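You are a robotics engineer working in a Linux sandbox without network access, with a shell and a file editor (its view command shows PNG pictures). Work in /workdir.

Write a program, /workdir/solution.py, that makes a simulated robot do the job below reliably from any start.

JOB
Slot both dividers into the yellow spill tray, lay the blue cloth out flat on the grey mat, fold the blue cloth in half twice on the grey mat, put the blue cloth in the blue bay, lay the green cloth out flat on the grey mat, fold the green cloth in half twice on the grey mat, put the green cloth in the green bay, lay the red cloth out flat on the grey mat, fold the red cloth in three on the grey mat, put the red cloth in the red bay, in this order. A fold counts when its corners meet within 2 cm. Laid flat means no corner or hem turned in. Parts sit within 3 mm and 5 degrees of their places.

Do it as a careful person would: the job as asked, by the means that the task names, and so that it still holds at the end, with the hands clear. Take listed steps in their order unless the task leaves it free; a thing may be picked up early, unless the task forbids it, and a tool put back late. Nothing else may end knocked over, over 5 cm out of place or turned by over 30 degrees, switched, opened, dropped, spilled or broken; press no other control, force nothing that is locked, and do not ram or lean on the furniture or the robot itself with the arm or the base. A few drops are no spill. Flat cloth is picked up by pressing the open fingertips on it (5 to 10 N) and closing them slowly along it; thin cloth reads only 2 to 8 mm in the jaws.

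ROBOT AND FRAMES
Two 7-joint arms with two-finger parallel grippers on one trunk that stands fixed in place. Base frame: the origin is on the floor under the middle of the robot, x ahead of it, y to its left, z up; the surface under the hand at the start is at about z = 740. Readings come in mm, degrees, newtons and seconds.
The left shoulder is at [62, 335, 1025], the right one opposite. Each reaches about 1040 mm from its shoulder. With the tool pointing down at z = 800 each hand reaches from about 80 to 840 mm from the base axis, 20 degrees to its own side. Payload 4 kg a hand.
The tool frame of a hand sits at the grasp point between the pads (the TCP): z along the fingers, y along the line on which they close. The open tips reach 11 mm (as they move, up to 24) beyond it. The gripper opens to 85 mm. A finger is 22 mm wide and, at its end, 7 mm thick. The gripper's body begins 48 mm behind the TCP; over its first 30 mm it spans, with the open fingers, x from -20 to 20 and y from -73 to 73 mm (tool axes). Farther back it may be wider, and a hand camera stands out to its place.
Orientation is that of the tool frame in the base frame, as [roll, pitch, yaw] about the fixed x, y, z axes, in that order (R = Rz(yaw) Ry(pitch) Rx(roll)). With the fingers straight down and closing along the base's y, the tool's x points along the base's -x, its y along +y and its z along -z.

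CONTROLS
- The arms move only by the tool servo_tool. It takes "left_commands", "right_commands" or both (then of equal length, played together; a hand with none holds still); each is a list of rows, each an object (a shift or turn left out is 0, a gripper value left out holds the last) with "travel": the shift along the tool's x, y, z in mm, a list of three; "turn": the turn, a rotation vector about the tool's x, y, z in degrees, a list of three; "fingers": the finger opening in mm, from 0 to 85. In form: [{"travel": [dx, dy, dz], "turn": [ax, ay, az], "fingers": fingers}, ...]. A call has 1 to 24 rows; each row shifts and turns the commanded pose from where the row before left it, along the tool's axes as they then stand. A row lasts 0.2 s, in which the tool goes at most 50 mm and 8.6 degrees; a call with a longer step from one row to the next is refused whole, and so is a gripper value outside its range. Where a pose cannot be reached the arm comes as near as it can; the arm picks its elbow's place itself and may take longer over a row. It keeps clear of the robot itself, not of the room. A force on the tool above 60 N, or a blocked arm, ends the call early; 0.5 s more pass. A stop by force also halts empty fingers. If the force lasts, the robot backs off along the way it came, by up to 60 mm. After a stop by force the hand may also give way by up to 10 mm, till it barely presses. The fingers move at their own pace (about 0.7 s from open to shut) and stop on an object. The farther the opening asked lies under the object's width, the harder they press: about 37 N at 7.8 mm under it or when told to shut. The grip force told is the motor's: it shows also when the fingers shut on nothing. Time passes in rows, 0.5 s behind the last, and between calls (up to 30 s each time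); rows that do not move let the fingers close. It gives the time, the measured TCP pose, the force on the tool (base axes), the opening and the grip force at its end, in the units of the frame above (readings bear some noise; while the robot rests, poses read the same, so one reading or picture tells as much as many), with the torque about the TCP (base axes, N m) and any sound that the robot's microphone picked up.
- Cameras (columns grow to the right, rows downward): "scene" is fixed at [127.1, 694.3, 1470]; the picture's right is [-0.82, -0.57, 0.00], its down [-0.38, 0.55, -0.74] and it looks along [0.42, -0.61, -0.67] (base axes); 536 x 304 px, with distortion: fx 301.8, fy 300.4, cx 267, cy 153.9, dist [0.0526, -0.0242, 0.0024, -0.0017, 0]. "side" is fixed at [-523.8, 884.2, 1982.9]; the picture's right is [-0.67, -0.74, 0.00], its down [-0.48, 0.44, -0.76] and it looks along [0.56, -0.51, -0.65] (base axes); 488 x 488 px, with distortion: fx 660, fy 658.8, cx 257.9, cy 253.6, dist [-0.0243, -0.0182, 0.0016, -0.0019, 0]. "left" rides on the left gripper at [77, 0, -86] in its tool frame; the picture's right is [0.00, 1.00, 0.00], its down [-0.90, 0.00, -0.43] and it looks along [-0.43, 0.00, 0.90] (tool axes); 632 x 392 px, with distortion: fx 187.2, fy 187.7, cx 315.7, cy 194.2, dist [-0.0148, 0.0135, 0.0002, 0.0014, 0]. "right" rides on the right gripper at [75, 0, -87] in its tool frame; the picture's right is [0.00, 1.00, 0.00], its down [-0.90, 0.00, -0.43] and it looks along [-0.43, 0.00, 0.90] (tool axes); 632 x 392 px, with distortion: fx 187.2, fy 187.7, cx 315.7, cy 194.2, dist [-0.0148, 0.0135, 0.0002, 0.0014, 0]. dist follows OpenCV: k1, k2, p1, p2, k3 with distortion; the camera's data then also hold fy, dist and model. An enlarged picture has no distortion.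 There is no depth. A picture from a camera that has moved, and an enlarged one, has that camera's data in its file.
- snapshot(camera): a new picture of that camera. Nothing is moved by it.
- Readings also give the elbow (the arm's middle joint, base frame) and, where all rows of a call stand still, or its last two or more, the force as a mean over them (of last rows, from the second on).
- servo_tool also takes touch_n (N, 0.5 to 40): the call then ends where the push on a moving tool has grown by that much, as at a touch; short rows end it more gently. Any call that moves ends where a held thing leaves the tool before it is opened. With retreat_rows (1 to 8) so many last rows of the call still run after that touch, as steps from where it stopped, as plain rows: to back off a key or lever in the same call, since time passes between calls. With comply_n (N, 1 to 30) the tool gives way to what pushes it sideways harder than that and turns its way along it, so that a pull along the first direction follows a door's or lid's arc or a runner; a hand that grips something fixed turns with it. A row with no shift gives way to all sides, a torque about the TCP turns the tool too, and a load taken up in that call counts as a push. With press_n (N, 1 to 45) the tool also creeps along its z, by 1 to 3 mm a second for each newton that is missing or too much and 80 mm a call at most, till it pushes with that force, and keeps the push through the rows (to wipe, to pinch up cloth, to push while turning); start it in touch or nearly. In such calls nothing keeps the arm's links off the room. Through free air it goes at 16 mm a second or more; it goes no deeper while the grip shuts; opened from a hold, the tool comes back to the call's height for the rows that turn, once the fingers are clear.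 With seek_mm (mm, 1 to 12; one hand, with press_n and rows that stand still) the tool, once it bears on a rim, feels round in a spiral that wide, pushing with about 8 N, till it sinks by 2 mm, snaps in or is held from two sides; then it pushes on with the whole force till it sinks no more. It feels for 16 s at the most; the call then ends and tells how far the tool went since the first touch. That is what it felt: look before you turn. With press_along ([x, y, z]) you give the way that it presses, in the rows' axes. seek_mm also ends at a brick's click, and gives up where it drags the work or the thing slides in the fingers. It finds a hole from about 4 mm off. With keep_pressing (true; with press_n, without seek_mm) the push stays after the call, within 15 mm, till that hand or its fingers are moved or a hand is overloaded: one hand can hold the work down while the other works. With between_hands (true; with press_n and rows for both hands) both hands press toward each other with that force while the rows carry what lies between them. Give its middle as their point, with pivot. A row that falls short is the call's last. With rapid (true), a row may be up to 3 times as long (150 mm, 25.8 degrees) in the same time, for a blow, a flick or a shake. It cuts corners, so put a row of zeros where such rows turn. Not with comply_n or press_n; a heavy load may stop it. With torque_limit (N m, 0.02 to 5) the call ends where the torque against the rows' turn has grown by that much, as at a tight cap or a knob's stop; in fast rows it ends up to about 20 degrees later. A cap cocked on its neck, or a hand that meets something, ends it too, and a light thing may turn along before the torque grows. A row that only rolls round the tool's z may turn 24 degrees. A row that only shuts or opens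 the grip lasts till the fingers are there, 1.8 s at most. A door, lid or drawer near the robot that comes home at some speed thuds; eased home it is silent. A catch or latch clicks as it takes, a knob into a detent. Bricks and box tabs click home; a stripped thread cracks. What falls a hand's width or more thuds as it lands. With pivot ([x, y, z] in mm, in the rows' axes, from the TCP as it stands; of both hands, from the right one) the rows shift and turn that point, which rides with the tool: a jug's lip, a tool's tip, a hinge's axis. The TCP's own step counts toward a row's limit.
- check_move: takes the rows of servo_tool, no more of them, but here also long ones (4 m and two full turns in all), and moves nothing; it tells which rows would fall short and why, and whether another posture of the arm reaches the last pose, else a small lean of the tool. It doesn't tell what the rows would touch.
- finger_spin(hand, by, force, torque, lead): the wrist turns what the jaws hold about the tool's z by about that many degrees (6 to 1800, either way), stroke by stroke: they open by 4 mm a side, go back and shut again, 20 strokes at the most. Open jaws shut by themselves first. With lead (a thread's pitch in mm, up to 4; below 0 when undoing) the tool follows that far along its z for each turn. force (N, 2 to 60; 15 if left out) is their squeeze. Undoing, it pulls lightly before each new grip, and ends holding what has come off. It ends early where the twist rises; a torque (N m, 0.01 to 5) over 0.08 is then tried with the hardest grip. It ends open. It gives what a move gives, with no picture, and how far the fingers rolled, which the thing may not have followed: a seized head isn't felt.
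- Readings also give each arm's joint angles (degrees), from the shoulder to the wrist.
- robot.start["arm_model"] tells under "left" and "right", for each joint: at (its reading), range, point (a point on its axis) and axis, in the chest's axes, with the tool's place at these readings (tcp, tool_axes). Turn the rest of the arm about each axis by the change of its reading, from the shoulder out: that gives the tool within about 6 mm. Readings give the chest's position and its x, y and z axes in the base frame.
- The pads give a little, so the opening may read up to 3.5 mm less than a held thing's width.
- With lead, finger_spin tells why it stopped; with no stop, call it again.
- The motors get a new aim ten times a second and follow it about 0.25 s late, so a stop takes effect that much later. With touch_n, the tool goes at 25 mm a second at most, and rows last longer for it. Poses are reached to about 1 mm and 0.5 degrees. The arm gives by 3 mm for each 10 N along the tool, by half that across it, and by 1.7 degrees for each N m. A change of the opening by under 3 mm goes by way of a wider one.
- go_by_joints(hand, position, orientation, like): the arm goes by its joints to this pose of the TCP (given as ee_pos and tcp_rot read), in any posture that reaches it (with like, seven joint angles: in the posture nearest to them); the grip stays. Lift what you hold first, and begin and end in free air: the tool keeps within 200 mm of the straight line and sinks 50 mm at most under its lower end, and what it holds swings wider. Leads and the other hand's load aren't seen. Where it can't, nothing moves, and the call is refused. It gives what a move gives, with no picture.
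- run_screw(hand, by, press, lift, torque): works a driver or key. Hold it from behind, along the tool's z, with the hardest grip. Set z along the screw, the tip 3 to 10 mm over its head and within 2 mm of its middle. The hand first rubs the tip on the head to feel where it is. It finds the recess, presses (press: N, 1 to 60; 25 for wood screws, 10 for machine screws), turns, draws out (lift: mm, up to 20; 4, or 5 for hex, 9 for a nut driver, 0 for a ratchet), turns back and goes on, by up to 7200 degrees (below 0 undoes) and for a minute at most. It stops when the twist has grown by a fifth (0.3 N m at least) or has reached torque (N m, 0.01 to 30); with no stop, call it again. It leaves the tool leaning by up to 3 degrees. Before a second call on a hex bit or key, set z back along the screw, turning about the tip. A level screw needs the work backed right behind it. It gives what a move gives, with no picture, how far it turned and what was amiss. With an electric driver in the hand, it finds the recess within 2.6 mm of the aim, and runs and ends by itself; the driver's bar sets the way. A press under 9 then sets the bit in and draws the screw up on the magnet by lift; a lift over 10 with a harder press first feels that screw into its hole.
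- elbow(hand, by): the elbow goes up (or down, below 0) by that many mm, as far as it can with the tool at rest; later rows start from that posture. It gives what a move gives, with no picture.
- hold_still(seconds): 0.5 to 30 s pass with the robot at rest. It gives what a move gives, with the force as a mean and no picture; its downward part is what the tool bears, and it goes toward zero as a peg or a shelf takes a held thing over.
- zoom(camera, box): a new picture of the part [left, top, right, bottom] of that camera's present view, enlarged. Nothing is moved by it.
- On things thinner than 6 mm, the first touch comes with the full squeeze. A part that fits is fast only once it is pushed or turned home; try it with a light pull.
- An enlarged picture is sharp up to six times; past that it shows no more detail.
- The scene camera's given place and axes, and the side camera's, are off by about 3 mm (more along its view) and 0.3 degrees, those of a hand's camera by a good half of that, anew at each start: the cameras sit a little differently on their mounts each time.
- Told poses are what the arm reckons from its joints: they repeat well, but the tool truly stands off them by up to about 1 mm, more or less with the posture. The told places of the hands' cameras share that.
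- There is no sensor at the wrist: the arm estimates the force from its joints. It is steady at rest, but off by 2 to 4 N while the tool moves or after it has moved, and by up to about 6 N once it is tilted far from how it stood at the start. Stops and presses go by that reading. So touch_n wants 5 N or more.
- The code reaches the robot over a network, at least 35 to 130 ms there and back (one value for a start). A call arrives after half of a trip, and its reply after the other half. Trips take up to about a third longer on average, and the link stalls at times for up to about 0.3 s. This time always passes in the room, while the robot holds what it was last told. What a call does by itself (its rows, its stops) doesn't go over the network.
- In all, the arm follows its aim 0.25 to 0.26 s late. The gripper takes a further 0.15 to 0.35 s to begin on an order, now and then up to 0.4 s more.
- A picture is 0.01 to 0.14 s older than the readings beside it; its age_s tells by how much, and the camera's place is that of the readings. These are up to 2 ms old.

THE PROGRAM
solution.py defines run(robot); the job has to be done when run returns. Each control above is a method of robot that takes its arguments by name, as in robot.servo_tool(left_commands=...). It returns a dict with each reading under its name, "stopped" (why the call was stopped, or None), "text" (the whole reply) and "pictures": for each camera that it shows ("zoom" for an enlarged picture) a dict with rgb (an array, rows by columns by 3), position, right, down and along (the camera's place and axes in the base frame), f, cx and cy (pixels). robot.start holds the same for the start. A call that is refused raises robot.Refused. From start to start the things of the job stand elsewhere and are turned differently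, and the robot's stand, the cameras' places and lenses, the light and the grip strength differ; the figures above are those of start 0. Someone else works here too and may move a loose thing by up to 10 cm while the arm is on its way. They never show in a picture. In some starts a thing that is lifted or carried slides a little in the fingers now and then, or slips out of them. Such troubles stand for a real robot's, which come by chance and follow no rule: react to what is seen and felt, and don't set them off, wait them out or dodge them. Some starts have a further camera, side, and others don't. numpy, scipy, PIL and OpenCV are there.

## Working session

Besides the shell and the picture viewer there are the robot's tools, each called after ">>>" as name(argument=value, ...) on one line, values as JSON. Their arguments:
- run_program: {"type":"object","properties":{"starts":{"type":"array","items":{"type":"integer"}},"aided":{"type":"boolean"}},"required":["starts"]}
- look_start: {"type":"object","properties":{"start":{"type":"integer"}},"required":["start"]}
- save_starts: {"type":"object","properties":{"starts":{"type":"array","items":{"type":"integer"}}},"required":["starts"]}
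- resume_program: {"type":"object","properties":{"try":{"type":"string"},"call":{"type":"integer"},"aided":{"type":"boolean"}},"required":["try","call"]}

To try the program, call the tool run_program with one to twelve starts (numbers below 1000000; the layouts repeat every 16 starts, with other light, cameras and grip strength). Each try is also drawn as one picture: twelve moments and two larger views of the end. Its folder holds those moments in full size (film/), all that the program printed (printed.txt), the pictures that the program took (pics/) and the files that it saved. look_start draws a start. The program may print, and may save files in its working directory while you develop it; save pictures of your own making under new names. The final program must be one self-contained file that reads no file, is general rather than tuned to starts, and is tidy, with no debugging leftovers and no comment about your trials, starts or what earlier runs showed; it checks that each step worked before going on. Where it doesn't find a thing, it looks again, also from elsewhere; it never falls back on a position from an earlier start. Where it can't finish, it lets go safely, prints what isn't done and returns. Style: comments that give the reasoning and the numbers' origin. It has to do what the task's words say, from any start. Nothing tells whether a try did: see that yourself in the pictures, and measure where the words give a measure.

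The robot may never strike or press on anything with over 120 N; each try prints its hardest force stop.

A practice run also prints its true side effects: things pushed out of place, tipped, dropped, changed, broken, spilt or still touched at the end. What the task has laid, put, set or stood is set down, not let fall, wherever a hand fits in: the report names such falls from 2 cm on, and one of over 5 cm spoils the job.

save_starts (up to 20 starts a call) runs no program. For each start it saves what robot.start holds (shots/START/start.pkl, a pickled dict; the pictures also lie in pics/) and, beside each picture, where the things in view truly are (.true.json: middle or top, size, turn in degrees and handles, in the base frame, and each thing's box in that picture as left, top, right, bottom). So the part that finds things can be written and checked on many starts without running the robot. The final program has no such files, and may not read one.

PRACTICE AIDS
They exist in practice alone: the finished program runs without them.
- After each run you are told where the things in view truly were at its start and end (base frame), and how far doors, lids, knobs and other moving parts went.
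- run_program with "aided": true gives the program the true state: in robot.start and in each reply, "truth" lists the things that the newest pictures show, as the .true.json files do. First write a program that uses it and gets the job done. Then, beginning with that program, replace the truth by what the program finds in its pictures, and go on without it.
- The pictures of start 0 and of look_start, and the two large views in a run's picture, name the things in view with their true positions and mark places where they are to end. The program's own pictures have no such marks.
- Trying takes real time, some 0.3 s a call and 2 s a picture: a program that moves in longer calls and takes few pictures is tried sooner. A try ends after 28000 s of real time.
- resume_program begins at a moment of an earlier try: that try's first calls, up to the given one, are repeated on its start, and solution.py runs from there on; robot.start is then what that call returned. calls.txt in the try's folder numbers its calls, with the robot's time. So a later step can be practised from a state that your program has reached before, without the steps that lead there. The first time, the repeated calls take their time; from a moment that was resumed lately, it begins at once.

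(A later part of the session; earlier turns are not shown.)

View /tmp/m.png

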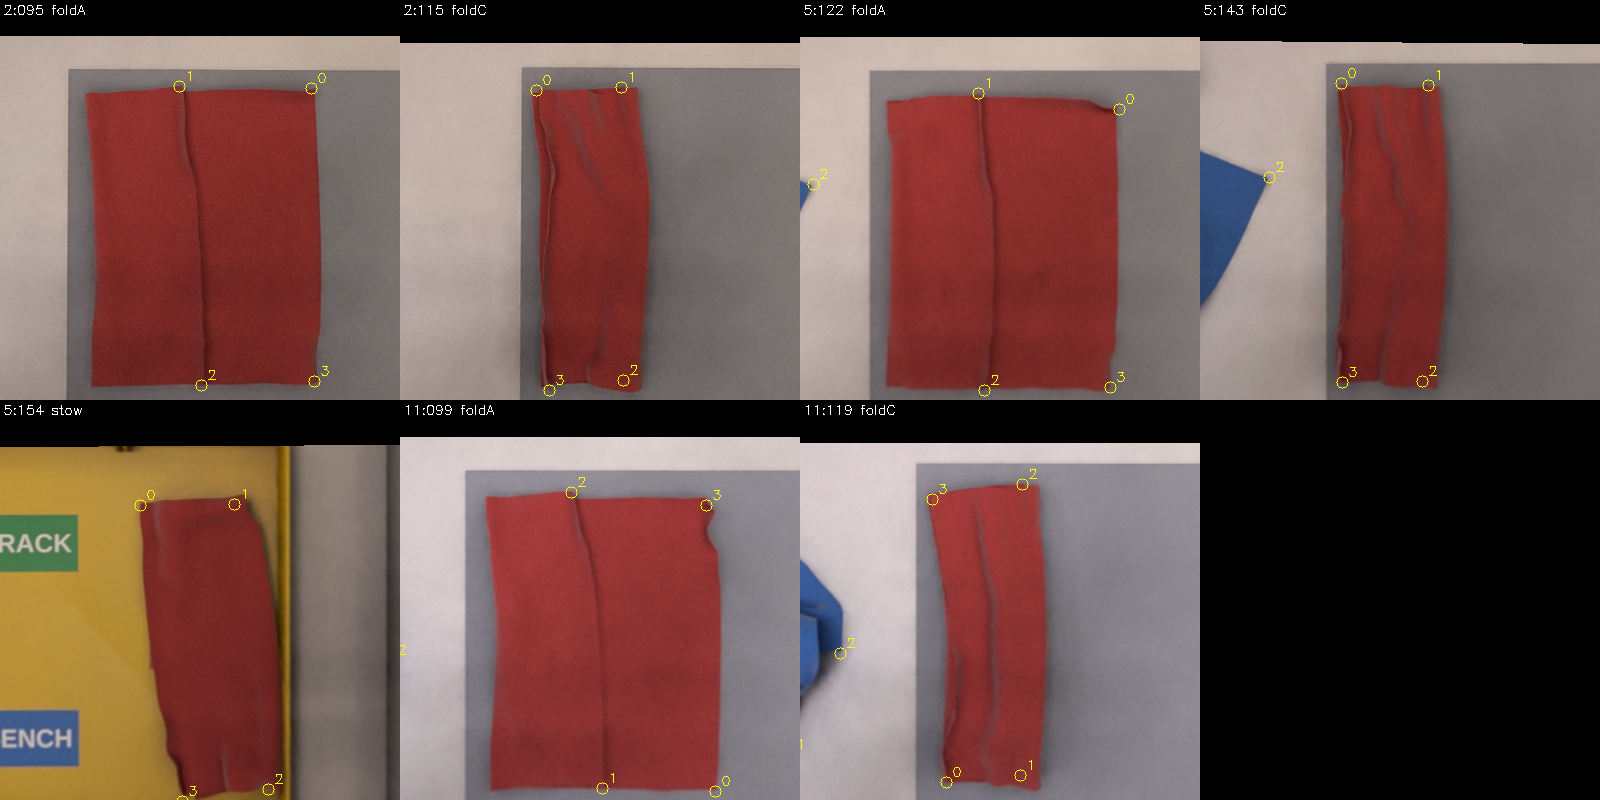

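```bash
cd /workdir; ls; ls dev; wc -l dev/*.py; cat dev/b.sh
```

```text
dev
pics
runs
shots
solution.py
start0
a_core.py
b.sh
b_cloth_see.py
base.py
c_room.py
c_see.py
d_cloth.py
data.py
dbg.py
dl.sh
e_div.py
even.py
f1.py
fake.py
heaps.py
k.py
kin.py
l.sh
looks.py
mont.py
offers.py
old10_d_cloth.py
old2_d_cloth.py
old3_d_cloth.py
old4_d_cloth.py
old5_d_cloth.py
old6_d_cloth.py
old7_d_cloth.py
old8_d_cloth.py
old9_d_cloth.py
old_a_core.py
old_d_cloth.py
old_halve.py
ops.py
pairs.py
pick.py
plans.py
plans2.py
rel.py
seq.py
show.py
tagged.py
tagp.py
trace.py
vis.py
x1.py
x10.py
x11.py
x12.py
x13.py
x14.py
x15.py
x16.py
x17.py
x18.py
x19.py
x2.py
x20.py
x21.py
x22.py
x23.py
x24.py
x25.py
x26.py
x3.py
x4.py
x5.py
x6.py
x7.py
x8.py
x9.py
xdiv.py
xlib.py
xroom.py
xtrial.py
zs.sh
   308 dev/a_core.py
   186 dev/b_cloth_see.py
   125 dev/base.py
   136 dev/c_room.py
   160 dev/c_see.py
   541 dev/d_cloth.py
    14 dev/data.py
    29 dev/dbg.py
   146 dev/e_div.py
    24 dev/even.py
    25 dev/f1.py
    32 dev/fake.py
    11 dev/heaps.py
    14 dev/k.py
    37 dev/kin.py
    28 dev/looks.py
    14 dev/mont.py
    21 dev/offers.py
   508 dev/old10_d_cloth.py
   304 dev/old2_d_cloth.py
   370 dev/old3_d_cloth.py
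   415 dev/old4_d_cloth.py
   415 dev/old5_d_cloth.py
   454 dev/old6_d_cloth.py
   513 dev/old7_d_cloth.py
   528 dev/old8_d_cloth.py
   512 dev/old9_d_cloth.py
   315 dev/old_a_core.py
   247 dev/old_d_cloth.py
    24 dev/old_halve.py
    23 dev/ops.py
     8 dev/pairs.py
     6 dev/pick.py
    40 dev/plans.py
    35 dev/plans2.py
    13 dev/rel.py
     9 dev/seq.py
    29 dev/show.py
     4 dev/tagged.py
     6 dev/tagp.py
    19 dev/trace.py
    15 dev/vis.py
    40 dev/x1.py
    12 dev/x10.py
    16 dev/x11.py
    14 dev/x12.py
     9 dev/x13.py
    52 dev/x14.py
     7 dev/x15.py
    13 dev/x16.py
    11 dev/x17.py
     8 dev/x18.py
    36 dev/x19.py
    38 dev/x2.py
    15 dev/x20.py
     9 dev/x21.py
    36 dev/x22.py
    14 dev/x23.py
    17 dev/x24.py
    58 dev/x25.py
    18 dev/x26.py
    34 dev/x3.py
    35 dev/x4.py
    60 dev/x5.py
    14 dev/x6.py
    13 dev/x7.py
    22 dev/x8.py
    26 dev/x9.py
    20 dev/xdiv.py
    25 dev/xlib.py
   125 dev/xroom.py
    18 dev/xtrial.py
  7478 total
cd /workdir; cat dev/a_core.py dev/b_cloth_see.py dev/c_see.py dev/c_room.py dev/e_div.py dev/d_cloth.py dev/dbg.py dev/xlib.py dev/xroom.py dev/xdiv.py dev/$1.py > solution.py; (cd /tmp; python3 -c "exec(open('/workdir/solution.py').read())"); date
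```

```bash
cd /workdir; cat dev/a_core.py
```

```text
import itertools
import math

import numpy as np
import cv2
from scipy import ndimage, optimize
from scipy.spatial.transform import Rotation

HANDS = ('left', 'right')
X, Y, UP = np.array([1., 0.]), np.array([0., 1.]), np.array([0., 0., 1.])
TABLE = 740.
MAT, MAT_TOP = np.array([300., 330.]), TABLE + 1
TRAY, FLOOR, RIM = np.array([346., 308.]), TABLE + 4, TABLE + 34
THICK, HIGH = 4., 40.
CLOTHS = {'blue': (260, 260), 'green': (260, 260), 'red': (260, 300)}
TIP = 24.  # The shut fingertips end this far beyond the TCP.


class Trouble(Exception):
    """A step has failed; the text tells which."""


# ---------------------------------------------------------------- geometry

def vec(*parts):
    return np.concatenate([np.atleast_1d(p) for p in parts], dtype=float)


def unit(v):
    return np.asarray(v, float) / max(norm(v), 1e-9)


def norm(v):
    return math.hypot(*v)


def heading(v):
    return math.degrees(math.atan2(v[1], v[0]))


def along(degrees):
    return np.array([math.cos(math.radians(degrees)), math.sin(math.radians(degrees))])


def normal(v):
    return np.array([-v[1], v[0]], float)


def arc(cosine):
    return math.degrees(math.acos(min(max(cosine, -1), 1)))


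def wrap(degrees, period=360.):
    return (degrees + period / 2) % period - period / 2


def turn_about(axis, degrees):
    return cv2.Rodrigues(unit(axis) * np.radians(degrees))[0]


def tipped(lean, toward):
    """The turn that tips downward fingers by `lean` degrees toward the heading `toward`."""
    return turn_about((*along(toward - 90), 0), lean)


def hand_down(camera_side, lean=0., toward=0.):
    """Fingers down, with the hand camera (the tool's x) on the side of the given heading."""
    return tipped(lean, toward) @ turn_about(UP, camera_side) @ np.diag([1., -1., -1.])


def ring(centre, radius, z):
    return np.array([vec(centre[:2] + radius * along(a), z) for a in range(0, 360, 15)])


# ---------------------------------------------------------------- cameras

def project(pic, points):
    """Pixels of base-frame points; points behind the camera land far outside the picture."""
    d = np.asarray(points, float) - pic['position']
    depth = np.maximum(d @ pic['along'], 1e-3)
    x, y = np.clip(d @ pic['right'] / depth, -3, 3), np.clip(d @ pic['down'] / depth, -3, 3)
    if pic.get('dist') is not None:
        k1, k2, p1, p2, k3 = pic['dist']
        r2 = x * x + y * y
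        gain = 1 + np.minimum(r2, 4) * (k1 + np.minimum(r2, 4) * (k2 + np.minimum(r2, 4) * k3))
        x, y = (x * gain + 2 * p1 * x * y + p2 * (r2 + 2 * x * x),
                y * gain + p1 * (r2 + 2 * y * y) + 2 * p2 * x * y)
    return np.stack([pic['f'] * x + pic['cx'], pic.get('fy', pic['f']) * y + pic['cy']], -1)


def sample(pic, points, image=None):
    """The picture's values at base-frame points (a grid of them), and which of them are in view."""
    image = pic['rgb'] if image is None else image
    uv = project(pic, points).astype(np.float32)
    seen = (uv[..., 0] >= 0) & (uv[..., 0] <= image.shape[1] - 1) & (uv[..., 1] >= 0) & (uv[..., 1] <= image.shape[0] - 1)
    return cv2.remap(image, uv[..., 0], uv[..., 1], cv2.INTER_LINEAR, borderMode=cv2.BORDER_REPLICATE), seen


class Plan:
    """A picture redrawn as a map of the level plane at height z: columns along x, rows along y."""

    def __init__(self, pic, low, high, z, cell):
        self.pic, self.low, self.z, self.cell = pic, vec(low), z, cell
        x, y = np.meshgrid(np.arange(low[0], high[0], cell), np.arange(low[1], high[1], cell))
        self.xy = np.stack([x, y], -1)
        self.rgb, self.seen = sample(pic, np.dstack([x, y, np.full_like(x, z)]))

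    def map(self, image):
        """An image that was made from the picture, redrawn likewise."""
        return sample(self.pic, np.dstack([self.xy, np.full(self.seen.shape, self.z)]), image)[0]

    def to_mm(self, pixels):
        return self.low + np.asarray(pixels, float) * self.cell

    def to_px(self, points):
        return (np.asarray(points, float)[..., :2] - self.low) / self.cell


# ---------------------------------------------------------------- arms

class Chain:
    """An arm with its elbow straight up, by the lengths in robot.start, to choose poses that it reaches with ease."""

    def __init__(self, start, hand):
        model = start['arm_model'][hand]
        points, axes, tcp = np.array(model['point']), np.array(model['axis']), vec(model['tcp'])
        self.shoulder = vec(points[0][:2], points[1][2]) + start['chest position']
        links = np.diff([points[1], points[3], points[5], tcp], axis=0)
        self.lengths = np.linalg.norm(links, axis=1)
        # The two arms count their rolling joints in opposite senses.
        self.senses = np.sign([axes[0][2], 1, 1, 1, axes[4] @ links[1], 1, axes[6] @ links[2]])

    def posture(self, pos, rot):
        """(joint angles, elbow, wrist) at a pose, or None if it is out of easy reach."""
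        upper, fore, hand = self.lengths
        wrist = pos - hand * rot[:, 2]
        span = wrist - self.shoulder
        bend = arc((span @ span - upper ** 2 - fore ** 2) / (2 * upper * fore))
        lift = heading((span[2], norm(span[:2]))) - heading(upper * X + fore * along(bend))
        (x, y), (c, s) = along(heading(span)), along(lift + bend)
        rest = np.array([[c * x, c * y, -s], [-y, x, 0], [s * x, s * y, c]]) @ rot * (-1, -1, 1)
        joints = self.senses * (heading(span), lift, 0, bend, heading(rest[:, 2]), arc(rest[2, 2]), heading((-rest[2, 0], rest[2, 1])))
        # Some ten degrees inside the ranges, and clear of a straight elbow or wrist, where the arm swings about.
        if 20 < joints[3] < 138 and abs(joints[4]) < 120 and 16 < joints[5] < 110 and abs(joints[6]) < 155:
            return joints, self.shoulder + upper * along(lift)[[1, 1, 0]] * (x, y, 1), wrist
        return None

    @staticmethod
    def body(pose, posture):
        """The forearm, hand and camera, as spheres (x, y, z, radius)."""
        (pos, rot), (_, elbow, wrist) = pose, posture
        links = np.vstack([np.linspace(elbow, wrist, 6), np.linspace(wrist, pos - 142 * rot[:, 2], 4)])
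        hand = np.array([[0, 0, 5, 18], [0, 30, -40, 24], [0, -30, -40, 24], [0, 0, -90, 42], [76, 25, -100, 28], [76, -25, -100, 28]])
        return np.vstack([np.c_[links, np.full(len(links), 50)], np.c_[pos + hand[:, :3] @ rot.T, hand[:, 3]]])


def clearance(a, b):
    return float((np.linalg.norm(a[:, None, :3] - b[:, :3], axis=2) - a[:, 3:] - b[:, 3]).min())


class Rig:
    """The robot, moved by poses in the base frame."""

    def __init__(self, robot):
        self.robot, self.reply = robot, robot.start
        self.chain = {h: Chain(robot.start, h) for h in HANDS}
        self.mount = {}
        self.trim = {h: np.zeros(3) for h in HANDS}  # How far each camera truly sits from its told place, in tool axes.
        for h in HANDS:
            pic, rot = robot.start['pictures'][h], self.rot(h)
            self.mount[h] = dict(pic, position=rot.T @ (pic['position'] - self.pos(h)),
                                 **{k: rot.T @ pic[k] for k in ('right', 'down', 'along')})

    def call(self, control, **arguments):
        reply = getattr(self.robot, control)(**arguments)
        if 'left_ee_pos' in reply:
            self.reply = reply
        return reply

    def pos(self, hand):
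        return vec(self.reply[hand + '_ee_pos'])

    def rot(self, hand):
        return Rotation.from_euler('xyz', self.reply[hand + '_tcp_rot'], degrees=True).as_matrix()

    def gap(self, hand):
        return self.reply[hand + '_finger_gap']

    def force(self, hand):
        return vec(self.reply[hand + '_contact_force'])

    def outward(self, hand, point):
        """Heading from the shoulder to the point. With the camera on that side the wrist roll is mid-range."""
        return heading(point[:2] - self.chain[hand].shoulder[:2])

    def reaches(self, hand, pos, rot):
        return self.chain[hand].posture(pos, rot) is not None

    def reset_posture(self, hand, pos, rot):
        try:
            self.call('go_by_joints', hand=hand, position=pos.tolist(), like=self.chain[hand].posture(pos, rot)[0].tolist(),
                      orientation=Rotation.from_matrix(rot).as_euler('xyz', degrees=True).tolist())
        except self.robot.Refused:
            self.move({hand: (pos, rot)})

    def tilt_and_spin(self, hand, pos, rot):
        """An orientation as a tilt of the fingers and a spin about the vertical. The spin is counted
        round the middle of the wrist's range, so that a turn never passes the wrist's end stop."""
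        axis = vec(-normal(rot[:, 2]), 0)
        tilt = unit(axis) * np.arctan2(norm(axis), -rot[2, 2])
        spin = heading(rot[:, 0] @ cv2.Rodrigues(tilt)[0])
        middle = self.outward(hand, pos - 300 * rot[:, 2])
        return vec(tilt, middle + wrap(spin - middle))

    def move(self, ways, step=48., fingers=None, **options):
        """Move one hand or both together through lists of poses (position, orientation; None keeps
        it), at most `step` mm a row. Returns why the move was stopped, or None."""
        ways = {h: w if isinstance(w, list) else [w] for h, w in ways.items()}
        states = {h: [vec(self.pos(h), self.tilt_and_spin(h, self.pos(h), self.rot(h)))] for h in ways}
        for k in range(max(len(w) for w in ways.values())):
            goals, count = {}, 1
            for h, way in ways.items():
                pos, rot = way[min(k, len(way) - 1)]
                last = states[h][-1]
                goals[h] = vec(last[:3] if pos is None else pos,
                               last[3:] if rot is None else self.tilt_and_spin(h, last[:3] if pos is None else pos, rot))
                change = goals[h] - last
                # A row may turn 8.6 degrees.
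                turn = np.hypot(np.degrees(norm(change[3:6])), change[6])
                count = max(count, int(np.ceil(norm(change[:3]) / step - 1e-6)), int(np.ceil(turn / 8.)))
            for h in ways:
                states[h] += list(np.linspace(states[h][-1], goals[h], count + 1)[1:])
        rows = {}
        for h, track in states.items():
            rots = [Rotation.from_rotvec(s[3:6]).as_matrix() @ hand_down(s[6]) for s in track]
            rows[h] = [{'travel': (r0.T @ (s1 - s0)[:3]).tolist(),
                        'turn': Rotation.from_matrix(r0.T @ r1).as_rotvec(degrees=True).tolist()}
                       for s0, s1, r0, r1 in zip(track, track[1:], rots, rots[1:])]
            opening = fingers.get(h) if isinstance(fingers, dict) else fingers
            if opening is not None:
                rows[h][0]['fingers'] = float(opening)
        return self.play(rows, **options)

    def follow(self, ways, step):
        """Like move, but after a stop the hands go on from the leg on which they stand."""
        for _ in range(3):
            hand = next(iter(ways))
            points = np.array([self.pos(hand)] + [pos for pos, _ in ways[hand]])
            stopped = self.move(ways, step)
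            if not stopped or 'arm on' in stopped:
                return
            detours = (np.linalg.norm(points[:-1] - self.pos(hand), axis=1) + np.linalg.norm(points[1:] - self.pos(hand), axis=1)
                       - np.linalg.norm(np.diff(points, axis=0), axis=1))
            ways = {h: way[int(detours.argmin()):] for h, way in ways.items()}

    def play(self, rows, **options):
        for first in range(0, len(next(iter(rows.values()))), 24):
            self.call('servo_tool', **{h + '_commands': r[first:first + 24] for h, r in rows.items()}, **options)
            if self.reply['stopped']:
                return self.reply['stopped']
        return None

    def set_fingers(self, hands, *openings, **options):
        return self.play({h: [{'fingers': float(w)} for w in openings] for h in hands}, **options)

    def camera(self, hand, pos=None, rot=None):
        """The hand camera's data with the tool at the given pose, or as it stands."""
        pos, rot = (self.pos(hand), self.rot(hand)) if pos is None else (pos, rot)
        mount = self.mount[hand]
        return dict(mount, position=pos + rot @ mount['position'], **{k: rot @ mount[k] for k in ('right', 'down', 'along')})

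    def wide_view(self, hand):
        """The part of the hand camera's picture that lies above the fingers."""
        pic = self.call('snapshot', camera=hand)['pictures'][hand]
        return dict(pic, rgb=pic['rgb'][:int(pic['cy']) + 8])

    def close_up(self, hand, points):
        """An enlarged picture of the hand's camera that takes in the points."""
        cam = self.camera(hand)
        size = vec(cam['rgb'].shape[1::-1])
        uv = project(cam, points)
        # An enlargement is sharp up to six times.
        half = np.minimum(np.maximum(np.ptp(uv, axis=0), size / 6), size) / 2
        middle = np.clip((uv.min(0) + uv.max(0)) / 2, half, size - half)
        box = np.round(vec(middle - half, middle + half)).astype(int).tolist()
        pic = self.call('zoom', camera=hand, box=box)['pictures']['zoom']
        return dict(pic, position=pic['position'] + self.rot(hand) @ self.trim[hand])

    def view_pose(self, hand, point, distance, camera_side=None):
        """A pose that shows the point clear of the fingers, as nearly from above as the reach allows."""
        out = self.outward(hand, point)
        for lean in (0, 8, 16, 24, 32, 40, 48):
            rot = hand_down(out if camera_side is None else camera_side, lean, out)
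            # Above the fingers the picture spans from 0.37 ahead of the tool's z to 0.59 behind it, per unit of distance.
            pos = point - rot @ (distance * unit([-0.11, 0, 1]) + self.mount[hand]['position'])
            if self.reaches(hand, pos, rot):
                return pos, rot
        raise Trouble('no view of a thing at %s' % np.round(point))

    def side_view(self, hand, point, toward, elevation, distance):
        """A pose that shows the point from the side, looking along the heading `toward`."""
        sight = vec(np.cos(np.radians(elevation)) * along(toward), -np.sin(np.radians(elevation)))
        for side, lean in ((toward, 95), (toward, 85), (toward, 75), (toward + 180, 60), (toward + 180, 70)):
            rot = hand_down(side, lean - elevation, toward)
            pos = point - distance * sight - rot @ self.mount[hand]['position']
            if self.reaches(hand, pos, rot):
                return pos, rot
        raise Trouble('no view of a thing at %s' % np.round(point))
```

```bash
cd /workdir; sed -n 1,420p dev/d_cloth.py
```

```text
# ---------------------------------------------------------------- handling cloth

P = dict(tries=8, stow_bite=38., bite=30., tilt=3., tilt2=4.5, force=7., slant=50., lay_slant=15., slack=8.,
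         open=26., sweep=20., arc=(62., 62.), tip=12., halve_side=20., brush=75., brush2=50., ops=14,
         low=3., apex2=0.95, behind=70., stop=16., open2=16., width1=46., slant2=45., over=-9., over3=-6., bite2=32., part=96., side2=16.)

PLEAT = 16.  # So much cloth goes into each side of a pleat in the jaws.

# Where a pose is out of reach: (a lean away from the shoulder, less of the slant asked for), in degrees; the least first.
EASINGS = sorted(itertools.product((0, 8, -8, 16, -16, 24, -24), (0, 10, 20, 35)), key=lambda e: abs(e[0]) + e[1])


def tip_pose(point, z, rot):
    """The pose with the shut fingertips over the point and their lowest edge at height z."""
    return vec(point, z + 11 * abs(rot[2, 0]) + 7 * abs(rot[2, 1])) - TIP * rot[:, 2], rot


class Grip:
    """A pinch: the open jaws come down with their middle at `first` and shut at `point`, along
    `inward`. With a tilt, the finger on the side away from `inward` is the lower one."""

    def __init__(self, first, point, inward, width, tilt=0., lean_cost=0.5, z=MAT_TOP):
        self.first, self.point, self.inward, self.width, self.tilt, self.z = first, point, inward, width, tilt, z
        self.lean_cost, self.slant_cost = lean_cost, 0.
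        # The openings that tell of a good hold. Empty jaws read 0.1 mm or less, a pleat of one layer 1.5 to 3.
        self.gaps = 0.5, 20


def pleat(point, across, width=42., **options):
    """A pinch with both fingers on the cloth."""
    return Grip(point, point, across, width, **options)


def hem_grip(edge, inward, pinned=False, bite=None, lean_cost=0.5, tilt=None):
    """A pinch square to an edge, with the outer finger on the table beside it. The plain one draws
    the top layer toward the edge. In the pinned one the inner finger stays put while the outer
    one shoves all layers into the jaws, and the rest of the cloth lies still."""
    bite = bite or P['bite']
    first = edge + (bite - 8) / 2 * inward
    return Grip(first, edge + bite * inward if pinned else first, inward, bite + 8, tilt or (P['tilt'] if pinned else 2.), lean_cost=lean_cost)


class Cloth:
    def __init__(self, rig, room, colour):
        self.rig, self.room, self.colour, self.size = rig, room, colour, vec(CLOTHS[colour])
        self.mat = room.mat
        self.place, self.ahead = None, np.zeros(2)
        self.missed = []

    # -- looking

    def view(self, place, radius, height):
        """The outline, if the cloth lies about there and is wholly in view."""
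        rig = self.rig
        for _ in range(3):
            centre = vec(place, MAT_TOP + height)
            self.room.present('left', rig.view_pose('left', centre, 400, 0))
            shape = find_cloth(rig.close_up('left', ring(centre, radius, MAT_TOP)), self.colour, centre, self.mat, self.room.over_tray)
            if shape is None:
                break
            self.place = place = (shape.outline.min(0) + shape.outline.max(0)) / 2
            if shape.whole:
                return shape
            radius = max(radius + 40, 195)
        return None

    def look(self, radius=195., height=1.):
        known = [] if self.place is None else [self.place]
        spots = self.room.search(lambda pic: spot_cloth(pic, self.colour, self.room.over_tray), self.mat + vec(150, 230))
        for place in itertools.chain(known, spots):
            shape = self.view(place, radius, height)
            if shape is not None:
                return shape
        raise Trouble('the %s cloth is not to be seen' % self.colour)

    def shows_at(self, hand, point):
        pic = self.rig.close_up(hand, ring(point, 70, MAT_TOP))
        return sample(pic, ring(point, 2, MAT_TOP + 1)[None], colour_strength(pic['rgb'], self.colour))[0].mean() > 0.42

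    # -- planning and doing one move of the cloth

    def ways(self, hand, grip, track):
        """All ways in which the hand can take the grip and follow the track of (place, height over
        the mat, swing about the vertical[, slant of the fingers, its heading]): a list of (cost, poses, bodies)."""
        rig, chain, found = self.rig, self.rig.chain[hand], []
        # At the pinch the hand leans only about the closing line, so that both fingers touch.
        for side, lean in itertools.product((90, -90), (0, 8, -8, 16, -16, 24, -24, 32, -32)):
            spin = heading(grip.inward) + side
            rot = tipped(grip.tilt, heading(grip.inward)) @ hand_down(spin, lean, spin)
            poses, cost, swung = [tip_pose(grip.point, grip.z, rot)], grip.lean_cost * abs(lean), 0
            postures = [self.room.posture(hand, poses[0])]
            for xy, height, swing, *slant in track:
                if postures[-1] is None:
                    break
                degrees, toward = slant or (0, 0)
                turned = turn_about(UP, swing) @ rot
                for extra, short in EASINGS:
                    if short <= degrees:
                        pose = tip_pose(xy, MAT_TOP + height, tipped(extra, rig.outward(hand, xy)) @ tipped(degrees - short, toward) @ turned)
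                        posture = self.room.posture(hand, pose)
                        if posture is not None:
                            break
                # The wrist must not have to go round the other way, which would wring the cloth.
                wrung = abs(rig.tilt_and_spin(hand, *pose)[3] - rig.tilt_and_spin(hand, *poses[-1])[3] - swing + swung) > 120
                poses.append(pose)
                postures.append(None if wrung else posture)
                cost, swung = cost + 0.15 * abs(extra) + grip.slant_cost * short, swing
            if postures[-1] is not None:
                # With its wrist nearly straight the arm swings its elbow out, and on the right there is a wall.
                cost += 4 * (hand == 'right') * max(max(32 - q[5], 0) * (q[0] < 15) for q, _, _ in postures)
                found.append((cost, poses, [chain.body(pose, posture) for pose, posture in zip(poses, postures)]))
        return sorted(found, key=lambda way: way[0])

    def plan(self, choices):
        """The best of the choices, each (cost, {hand: (grip, track)}, anything), as
        ({hand: (grip, poses)}, anything); or None."""
        best, least = None, np.inf
        for cost, jobs, note in sorted(choices, key=lambda c: c[0]):
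            if cost >= least:
                break
            options = list(itertools.takewhile(bool, (self.ways(h, *job) for h, job in jobs.items())))
            for ways in itertools.product(*options) if len(options) == len(jobs) else ():
                total = cost + sum(w[0] for w in ways)
                if total >= least:
                    continue
                room = min(map(clearance, ways[0][2], ways[1][2])) if len(ways) == 2 else 50
                total += max(30 - room, 0)
                if room > 15 and total < least:
                    best, least = ({h: (jobs[h][0], w[1]) for h, w in zip(jobs, ways)}, note), total
        return best

    def work_jaws(self, jobs, start, end, shifts, force):
        """With the fingertips pressed on the cloth, go from one opening to another while the hands shift."""
        rig = self.rig
        # The push must have built up before the fingers begin to move.
        rig.play({h: [{'fingers': float(start[h])}] * 8 for h in jobs}, press_n=force)
        for _ in range(4):
            left = {h: (end - rig.gap(h)) / (end - start[h]) for h in jobs}
            count = max(int(max(abs(end - rig.gap(h)) for h in jobs) // 4), 1)
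            rows = {h: [{'fingers': float(f), 'travel': (rig.rot(h).T @ vec(shifts[h], 0) * left[h] / count).tolist()}
                        for f in np.linspace(min(rig.gap(h), 85), end, count + 1)[1:]] * any(map(norm, shifts.values())) + [{'fingers': float(end)}]
                    for h in jobs}
            # A call may end early where cloth slips about between the fingers.
            if not rig.play(rows, press_n=force):
                return

    def pinch(self, jobs, bare=None):
        """Tells whether all hands have a hold. `bare` is a hand and a spot that the pinch must have cleared of cloth."""
        rig = self.rig
        widths = {h: grip.width for h, (grip, _) in jobs.items()}
        shoves = {h: grip.point - grip.first for h, (grip, _) in jobs.items()}
        firsts = {h: (poses[0][0] - vec(shoves[h], -1), poses[0][1]) for h, (_, poses) in jobs.items()}
        failed = list(jobs)
        if self.room.approach(firsts, widths):
            self.work_jaws(jobs, widths, 0, shoves, P['force'])
            failed = [h for h, (grip, _) in jobs.items() if not grip.gaps[0] < rig.gap(h) < grip.gaps[1]]
            if bare and not failed and self.shows_at(*bare):
                failed = [bare[0]]
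            if not failed:
                self.missed = []
                return True
            # Opened on the cloth, the fingers draw the pleat out again.
            rig.play({h: [{'fingers': 0.8 * widths[h]}] for h in jobs}, press_n=5)
        self.missed += [jobs[h][0].point for h in failed]
        rig.move({h: (rig.pos(h) + 70 * UP, None) for h in jobs})
        return False

    def carry(self, jobs, step, first=1, last=None):
        """Follow the tracks to their ends even if a hand loses its hold, so that nothing is let fall."""
        self.rig.follow({h: poses[first:last] for h, (_, poses) in jobs.items()}, step)

    @staticmethod
    def landing(hem, ahead, swing, layers, slant):
        """The stages of a track that put a held hem down at `hem`; see set_down."""
        low, end, (behind, high) = 1.7 * layers + 3, hem - 2 * PLEAT * ahead, P['arc']
        return [(end, low, swing), (end + P['sweep'] * ahead, low, swing)] + [
            (hem - (P['tip'] + s) * ahead, low + z, swing, lean, heading(-ahead)) for s, z, lean in (
                (0.4 * behind, 0.6 * high, 0.5 * P['slant']), (behind, high, P['slant']), (0.3 * behind, 0.45 * high, slant), (0, 0, slant))]

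    def set_down(self, jobs):
        """The pinch has doubled the hem over, and the cloth keeps that crease. So the jaws open, stand the
        flap up, take it anew, bend it the other way and put it down."""
        rig = self.rig
        rig.set_fingers(jobs, P['open'])
        self.carry(jobs, 7, -5, -4)
        rig.set_fingers(jobs, 0)
        # Bent by one hand alone, the hem would draw the cloth askew.
        self.carry(jobs, 25, -4 if all(rig.gap(h) > 0.5 for h in jobs) else -1)
        self.withdraw(jobs)

    def withdraw(self, jobs, opening=14):
        """Open a little and draw the fingers back along themselves, then up."""
        rig = self.rig
        rig.set_fingers(jobs, opening)
        rig.move({h: (rig.pos(h) - 28 * rig.rot(h)[:, 2], None) for h in jobs}, step=25)
        rig.move({h: (rig.pos(h) + 60 * UP, None) for h in jobs}, step=25, fingers=40)

    # -- laying out

    def drag_out(self, grip):
        """Lift the cloth by a corner till it hangs free, and trail it across the mat."""
        x, choices = np.clip(self.mat[0], 400, 450), []
        for turned, (hand, side) in itertools.product((0, 30, -30, 60, -60), (('left', 1), ('right', -1))):
            grip_ = pleat(grip.point, along(heading(grip.inward) + turned), z=grip.z)
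            swing = wrap(90 - heading(grip_.inward), 180)
            path = ((330, norm(self.size)), (30, 90), (-100, 8)) if side > 0 else ((-150, norm(self.size) + 10), (90, 100), (220, 8))
            track = [(grip.point, 330 if self.room.over_tray(grip.point) else 150, 0)] + [(vec(x, self.mat[1] + y), z, swing) for y, z in path]
            choices.append((abs(turned) / 2 + 40 * (side < 0), {hand: (grip_, track)}, -side * Y))
        plan = self.plan(choices)
        if plan and self.pinch(plan[0]):
            self.carry(plan[0], 45)
            self.withdraw(plan[0], 36)
            self.place, self.ahead = self.mat + 60 * Y, plan[1]
        return plan is not None

    def stretch(self, jobs, most):
        """Move the hands apart till the cloth is taut between them. Returns their spacing."""
        rig = self.rig
        a, b = ((rig.pos(h) + TIP * rig.rot(h)[:, 2])[:2] for h in jobs)
        out = dict(zip(jobs, (unit(a - b), unit(b - a))))
        # The force reads up to 4 N off while the arm moves.
        rig.move({h: (rig.pos(h) + vec(out[h], 0) * (most - norm(a - b)) / 2, None) for h in jobs}, step=4, touch_n=6)
        a, b = ((rig.pos(h) + TIP * rig.rot(h)[:, 2])[:2] for h in jobs)
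        return norm(a - b) - P['slack']

    def lay(self, grips, spacing, hem):
        """Lift the cloth by two grips, the first at a corner and the second some `spacing` mm away along the
        cloth, and trail it onto the mat. `hem` is the length of the hem if they are at its ends and it lies straight.
        The cloth is turned over by this, so that the pinched hem ends on top."""
        choices, chord = [], grips[1].point - grips[0].point
        inward = normal(unit(chord)) * (1 if normal(chord) @ (grips[0].inward + grips[1].inward) > 0 else -1)
        crosswise = spacing > self.size.max()
        for (ahead, cost), order, turns in itertools.product(((X, 0), (-X, 8), (-Y, -4)), (HANDS, HANDS[::-1]), (0, 1)):
            swing = wrap(heading(ahead) - heading(inward))
            swing -= turns * 360 * np.sign(swing)
            # The mat is longer along y, and so the cloth is to lie.
            wide, deep = self.size[::-1] if ahead[0] else self.size
            if abs(swing) > 190 or (hem and hem != wide) or (crosswise and ahead[1]):
                continue
            onward = turn_about(UP, swing)[:2, :2] @ unit(chord)
            middle = self.mat + 40 * crosswise * Y - max(wide - 28 - spacing, 0) * (not hem) / 2 * onward
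            deep = norm(self.size) / 2 + 25 if crosswise else deep
            hang = (deep if hem or crosswise else np.hypot(self.size.max(), self.size.max() - spacing)) - 25
            start = middle - (deep / 2 + (55 if ahead[0] > 0 else 25 if ahead[0] else 110)) * ahead
            jobs, centre = {}, grips[0].point + chord / 2
            for h, grip, side in zip(order, grips, (-0.5, 0.5)):
                turn = swing + wrap(heading(inward) - heading(grip.inward)) * (not crosswise)
                line, end = side * spacing * onward, middle + deep / 2 * ahead
                # Half way to the mat, the hem has made half of its swing.
                jobs[h] = grip, [(grip.point, 140, 0), ((centre + start) / 2 + turn_about(UP, swing / 2)[:2, :2] @ (side * chord), hang + 30, turn / 2),
                                 (start + side * norm(chord) * onward, hang + 30, turn), (start + line + 20 * ahead, hang - 5, turn),
                                 (end + line - 100 * ahead, 50, turn), (end + line - 60 * ahead, 20, turn)
                                 ] + self.landing(end + line, ahead, turn, 1, P['lay_slant'])[:1 if crosswise else None]
                grip.slant_cost = 0.15
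            choices.append((0.1 * abs(swing) + cost, jobs, (ahead, onward)))
        plan = self.plan(choices)
        if plan and self.pinch(plan[0]):
            jobs, (self.ahead, onward) = plan
            self.carry(jobs, 42, 1, 4)
            if not hem:
                more = self.stretch(jobs, min(spacing + 110, norm(self.size))) - spacing
                # The hand on the tray's side keeps clear of it.
                shift = max(more - 30, 0) / 2 * Y * abs(onward[1])
                jobs = {h: (grip, [(pos + vec(side * more * onward + shift, 0), rot) for pos, rot in poses])
                        for side, (h, (grip, poses)) in zip((-0.5, 0.5), jobs.items())}
            self.carry(jobs, 42, 4, 8)
            self.withdraw(jobs, 36) if crosswise else self.set_down(jobs)
            self.place = self.mat
        return plan is not None

    def hem_length(self, length):
        return self.size[np.abs(self.size - length).argmin()]

    def offers(self, shape, top_only):
        """The ways to take hold that the outline offers, best first: (merit, grips, spacing, hem). With
        top_only both fingers stand on the cloth, so that a hem is parted from what lies under it."""
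        found, count = [], len(shape.outline)

        def grip_at(index):
            edge, inward = shape.outline[index % count], shape.inward[index % count]
            return pleat(edge + 21 * inward, inward, 34) if top_only else hem_grip(edge, inward)

        if shape.area > 0.85 * self.size.prod():
            for k in range(4):
                a, b = shape.quad[k], shape.quad[(k + 1) % 4]
                e, hem = unit(b - a), self.hem_length(shape.sides[k] + 6)
                beside = np.abs((shape.outline - a) @ normal(e)) < 5
                flaws = shape.missing[k] + shape.missing[(k + 1) % 4] + abs(shape.sides[k] - hem) + 100 * np.mean(shape.shadow[beside])
                points = [shape.outline[np.linalg.norm(shape.outline - p, axis=1).argmin()] for p in (a + 15 * e, b - 15 * e)]
                found.append((400 - 4 * flaws, [hem_grip(p, normal(e)) for p in points], norm(points[0] - points[1]), hem))
        # A long straight side is likely a hem if it casts little shadow, ends at a right angle, and hung lowest and so lies hindmost.
        for start, length, angles in shape.straights():
            side = shape.span(start, 0, length)
            ends = [15 + 35 / np.tan(np.radians(np.clip(angle, 35, 90))) for angle in angles]
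            grips = [grip_at(start + int(ends[0])), grip_at(start + length - int(ends[1]))][::1 if abs(angles[0] - 90) < abs(angles[1] - 90) else -1]
            trust = (0.85 + 0.25 * shape.inward[side].mean(0) @ self.ahead) / (1 + (np.mean(shape.shadow[side]) / 0.16) ** 2)
            trust /= 1 + (np.abs(vec(angles) - 90).min() / 25) ** 2
            spacing = norm(grips[1].point - grips[0].point)
            if 115 < spacing and length < self.size.max() + 12:
                found.append((trust * (spacing - 40), grips, spacing, None))
        # Any two corners of the cloth's own will do, whatever lies between them.
        rear = (shape.outline @ self.ahead).min() + 25 * norm(self.ahead)
        own = [1 / (1 + (c['doubt'] * (0.6 if c['tip'] @ self.ahead < rear else 0.85)) ** 3) for c in shape.corners]
        for (corner, trust), (other, other_trust) in itertools.permutations(zip(shape.corners, own), 2):
            grips, length = [grip_at(corner['index'] + 14), grip_at(other['index'] - 14)], (other['index'] - corner['index']) % count
            apart, hem = norm(grips[1].point - grips[0].point), self.hem_length(length + 6)
            if length < count / 2 and 110 < apart < self.size.max() - 20:
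                straight = abs(length - hem) < 20 and apart > hem - 42
                found.append((trust * other_trust * (300 if straight else 200), grips,
                              apart if straight else max(apart, self.size.min() - 28), hem if straight else None))
        # The two ends of a long narrow shape are opposite corners; hung by them, the cloth opens to a triangle.
        points = shape.outline[::4]
        a, b = (points[i] for i in divmod(int(np.linalg.norm(points[:, None] - points, axis=2).argmax()), len(points)))
        if norm(b - a) > 0.6 * norm(self.size):
            ends = [(p, unit(points[np.linalg.norm(points - p, axis=1) < 45].mean(0) - p)) for p in (a, b)]
            found.append((70 if shape.area < 0.48 * self.size.prod() else 30, [pleat(p + 18 * inward, inward) for p, inward in ends], norm(self.size) - 40, None))
        for corner, trust in zip(shape.corners, own):
            inward = unit(corner['sides'][1] + corner['sides'][-1])
            found.append((45 * trust, [pleat(corner['tip'] + 18 * inward, inward)], None, None))
        return sorted(found, key=lambda f: -f[0] * 0.3 ** sum(norm(g.point - p) < 15 for g in f[1] for p in self.missed))

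    def on_mat(self, shape):
        return (np.abs(shape.outline - self.mat) < MAT / 2 + 4).all()

    def is_flat(self, shape):
        """A hem that is turned in takes 16 mm or more off a side, and such a corner leaves a gap of 11 mm or more."""
        due = min((self.size[[0, 1, 0, 1]], self.size[[1, 0, 1, 0]]), key=lambda sides: norm(sides - shape.sides))
        return (np.abs(shape.sides - due).max() < 15 and shape.missing.max() < 9 and shape.area > 0.945 * self.size.prod()
                and self.on_mat(shape))

    def lay_flat(self):
        area, stalls = 0, 0
        for _ in range(P['ops']):
            shape = self.look()
            if self.is_flat(shape):
                return shape
            # A cloth that comes no further open has been held by two layers.
            stalls = stalls + 1 if 0.4 < shape.area / self.size.prod() < 0.8 and shape.area < 1.08 * area else 0
            area = shape.area
            for _, grips, spacing, hem in self.offers(shape, stalls % 2 == 1):
                if self.lay(grips, spacing, hem) if spacing else self.drag_out(*grips):
                    break
        raise Trouble('the %s cloth does not lie flat' % self.colour)

    # -- folding

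    def fits(self, shape, side, least, most):
        """Whether the outline is a rectangle on the mat within these sizes, along the edge that faces `side` and square to it."""
        extent = shape.extent(side)
        return (extent > least).all() and (extent < most).all() and shape.area > 0.9 * extent.prod() and self.on_mat(shape)

    def drape(self, choices):
        """Fold without touching a corner: lift the cloth by two pleats on the line of the fold, so that both parts hang
        down, and trail them onto the mat; the hinder part ends on top. Each choice is (cost, the two grips, the
        swing about the vertical, where their middle ends, the way of trailing, the lengths that hang, longest first)."""
        plans = []
        for (cost, grips, swing, end, ahead, hangs), order in itertools.product(choices, (HANDS, HANDS[::-1])):
            # Each hem brushes along for a good way before more cloth comes down, or a curled one would be tucked under.
            slant = 30 if ahead[1] else 8
            stages = [(0, 6, slant), (0.2 * hangs[-1] + 5, 0.25 * hangs[-1] + 4, slant)]
            for hang in hangs[::-1]:
                run = stages[-1][0] + 0.8 * hang - stages[-1][1]
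                stages += [(run + 10, 0.8 * hang, 0), (run + 10 + (P['brush'] if hang == hangs[0] else P['brush2']), 0.95 * hang, 0)]
            stages.append((stages[-1][0] + 10, hangs[0] + 30, 0))
            middle, jobs = (grips[0].point + grips[1].point) / 2, {}
            for h, grip in zip(order, grips):
                line = end + turn_about(UP, swing)[:2, :2] @ (grip.point - middle)
                jobs[h] = grip, [(grip.point, hangs[0] + 30, 0)] + [(line - s * ahead, z, swing, slant, heading(-ahead)) for s, z, slant in stages[::-1]]
                grip.slant_cost = 0.1
            plans.append((cost + 0.1 * abs(swing), jobs, (ahead, end - (hangs[0] / 2 - 10) * ahead)))
        plan = self.plan(plans)
        if plan is None or not self.pinch(plan[0]):
            return False
        jobs, (self.ahead, self.place) = plan
        self.carry(jobs, 25)
        self.withdraw(jobs)
        return True

    def first_fold(self, shape, side, part, crease, ahead):
        """The choice for drape that folds so many mm at the edge facing `side` onto the rest, with the crease ending at `crease`."""
        a, b, c, d = shape.edge(side)
        e, depth = unit(b + c - a - d), norm(c + d - a - b) / 2
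        length = self.hem_length(depth)
        # What the outline lacks of the cloth's length is in the hem that was last held, which curls up.
        inset = length / 2 - part - (length - depth) / 2 * normal(e) @ self.ahead
        middle, reach = (a + b + c + d) / 4 - inset * normal(e), norm(b + c - a - d) / 4 - P['halve_side']
        grips = [pleat(middle + sign * reach * e, normal(e), P['width1']) for sign in (-1, 1)]
        hangs = sorted({part - PLEAT, length - part - PLEAT}, reverse=True)
        return grips, wrap(heading(ahead) - heading(normal(e))), crease - PLEAT * ahead, ahead, hangs

    def turn_over(self, shape, side, layers):
        """Take the hem that faces `side` over to the opposite edge, as one turns a page. Of a
        halved cloth (which makes 4 layers) it is the two far corners that have to meet."""
        a, b, c, d = shape.tips(side)
        e, halved = unit(b - a), layers == 4
        start, goal = max((a, d), (b, c), key=lambda pair: pair[0] @ X) if halved else ((a + b) / 2, (c + d) / 2)
        ahead, reach = unit(goal - start), norm(goal - start)
        swing, jobs, low = 2 * wrap(heading(ahead) - heading(normal(e))), [], 1.7 * layers + P['low']
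        for corner, way in sorted(((a, e), (b, -e)), key=lambda end: -end[0] @ X):
            hem = shape.nearest(corner + P['side2'] * way)
            target = hem + (reach - 2 * (hem - start) @ ahead + (P['over'] if halved else P['over3'])) * ahead
            # Of two layers, a leaning finger lets the lower hem slip through; at the crease that does no harm.
            loose = not (halved and jobs)
            grip = hem_grip(hem, normal(e), True, *((P['bite2'], 3 if loose else 0.5, P['tilt2']) if halved else ()))
            grip.gaps, grip.slant_cost, track = (0.5, 12), 0.4 if loose else 0.1, []
            for angle, slant in ((20, 0), (65, 0), (110, 0.4), (150, 1), (175, 1)):
                x, z = (reach / 2 - 2 * PLEAT) * along(180 - angle)
                share = 0.5 + x / reach
                track.append((hem + share * (target - hem), max(P['apex2'] * z, low), swing * share, slant * P['slant2'], heading(-ahead)))
            ironing = [(track[-1][0] + 20 * ahead, 90, *track[-1][2:])] + [
                (target - s * ahead, z, swing) for s, z in ((P['behind'], 45), (P['behind'], low), (P['stop'], low))]
            jobs.append((grip, track + (track[-1:] * 4 + ironing if jobs else ironing + ironing[-1:] * 4)))
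        plan = self.plan([(0, dict(zip(order, jobs)), order) for order in (HANDS, HANDS[::-1])])
        if plan is None:
            return False
        jobs, order = plan
        if not self.pinch(jobs, (order[0], start + 6 * normal(e) - 5 * np.sign(e @ X) * e) if halved else None):
            return False
```

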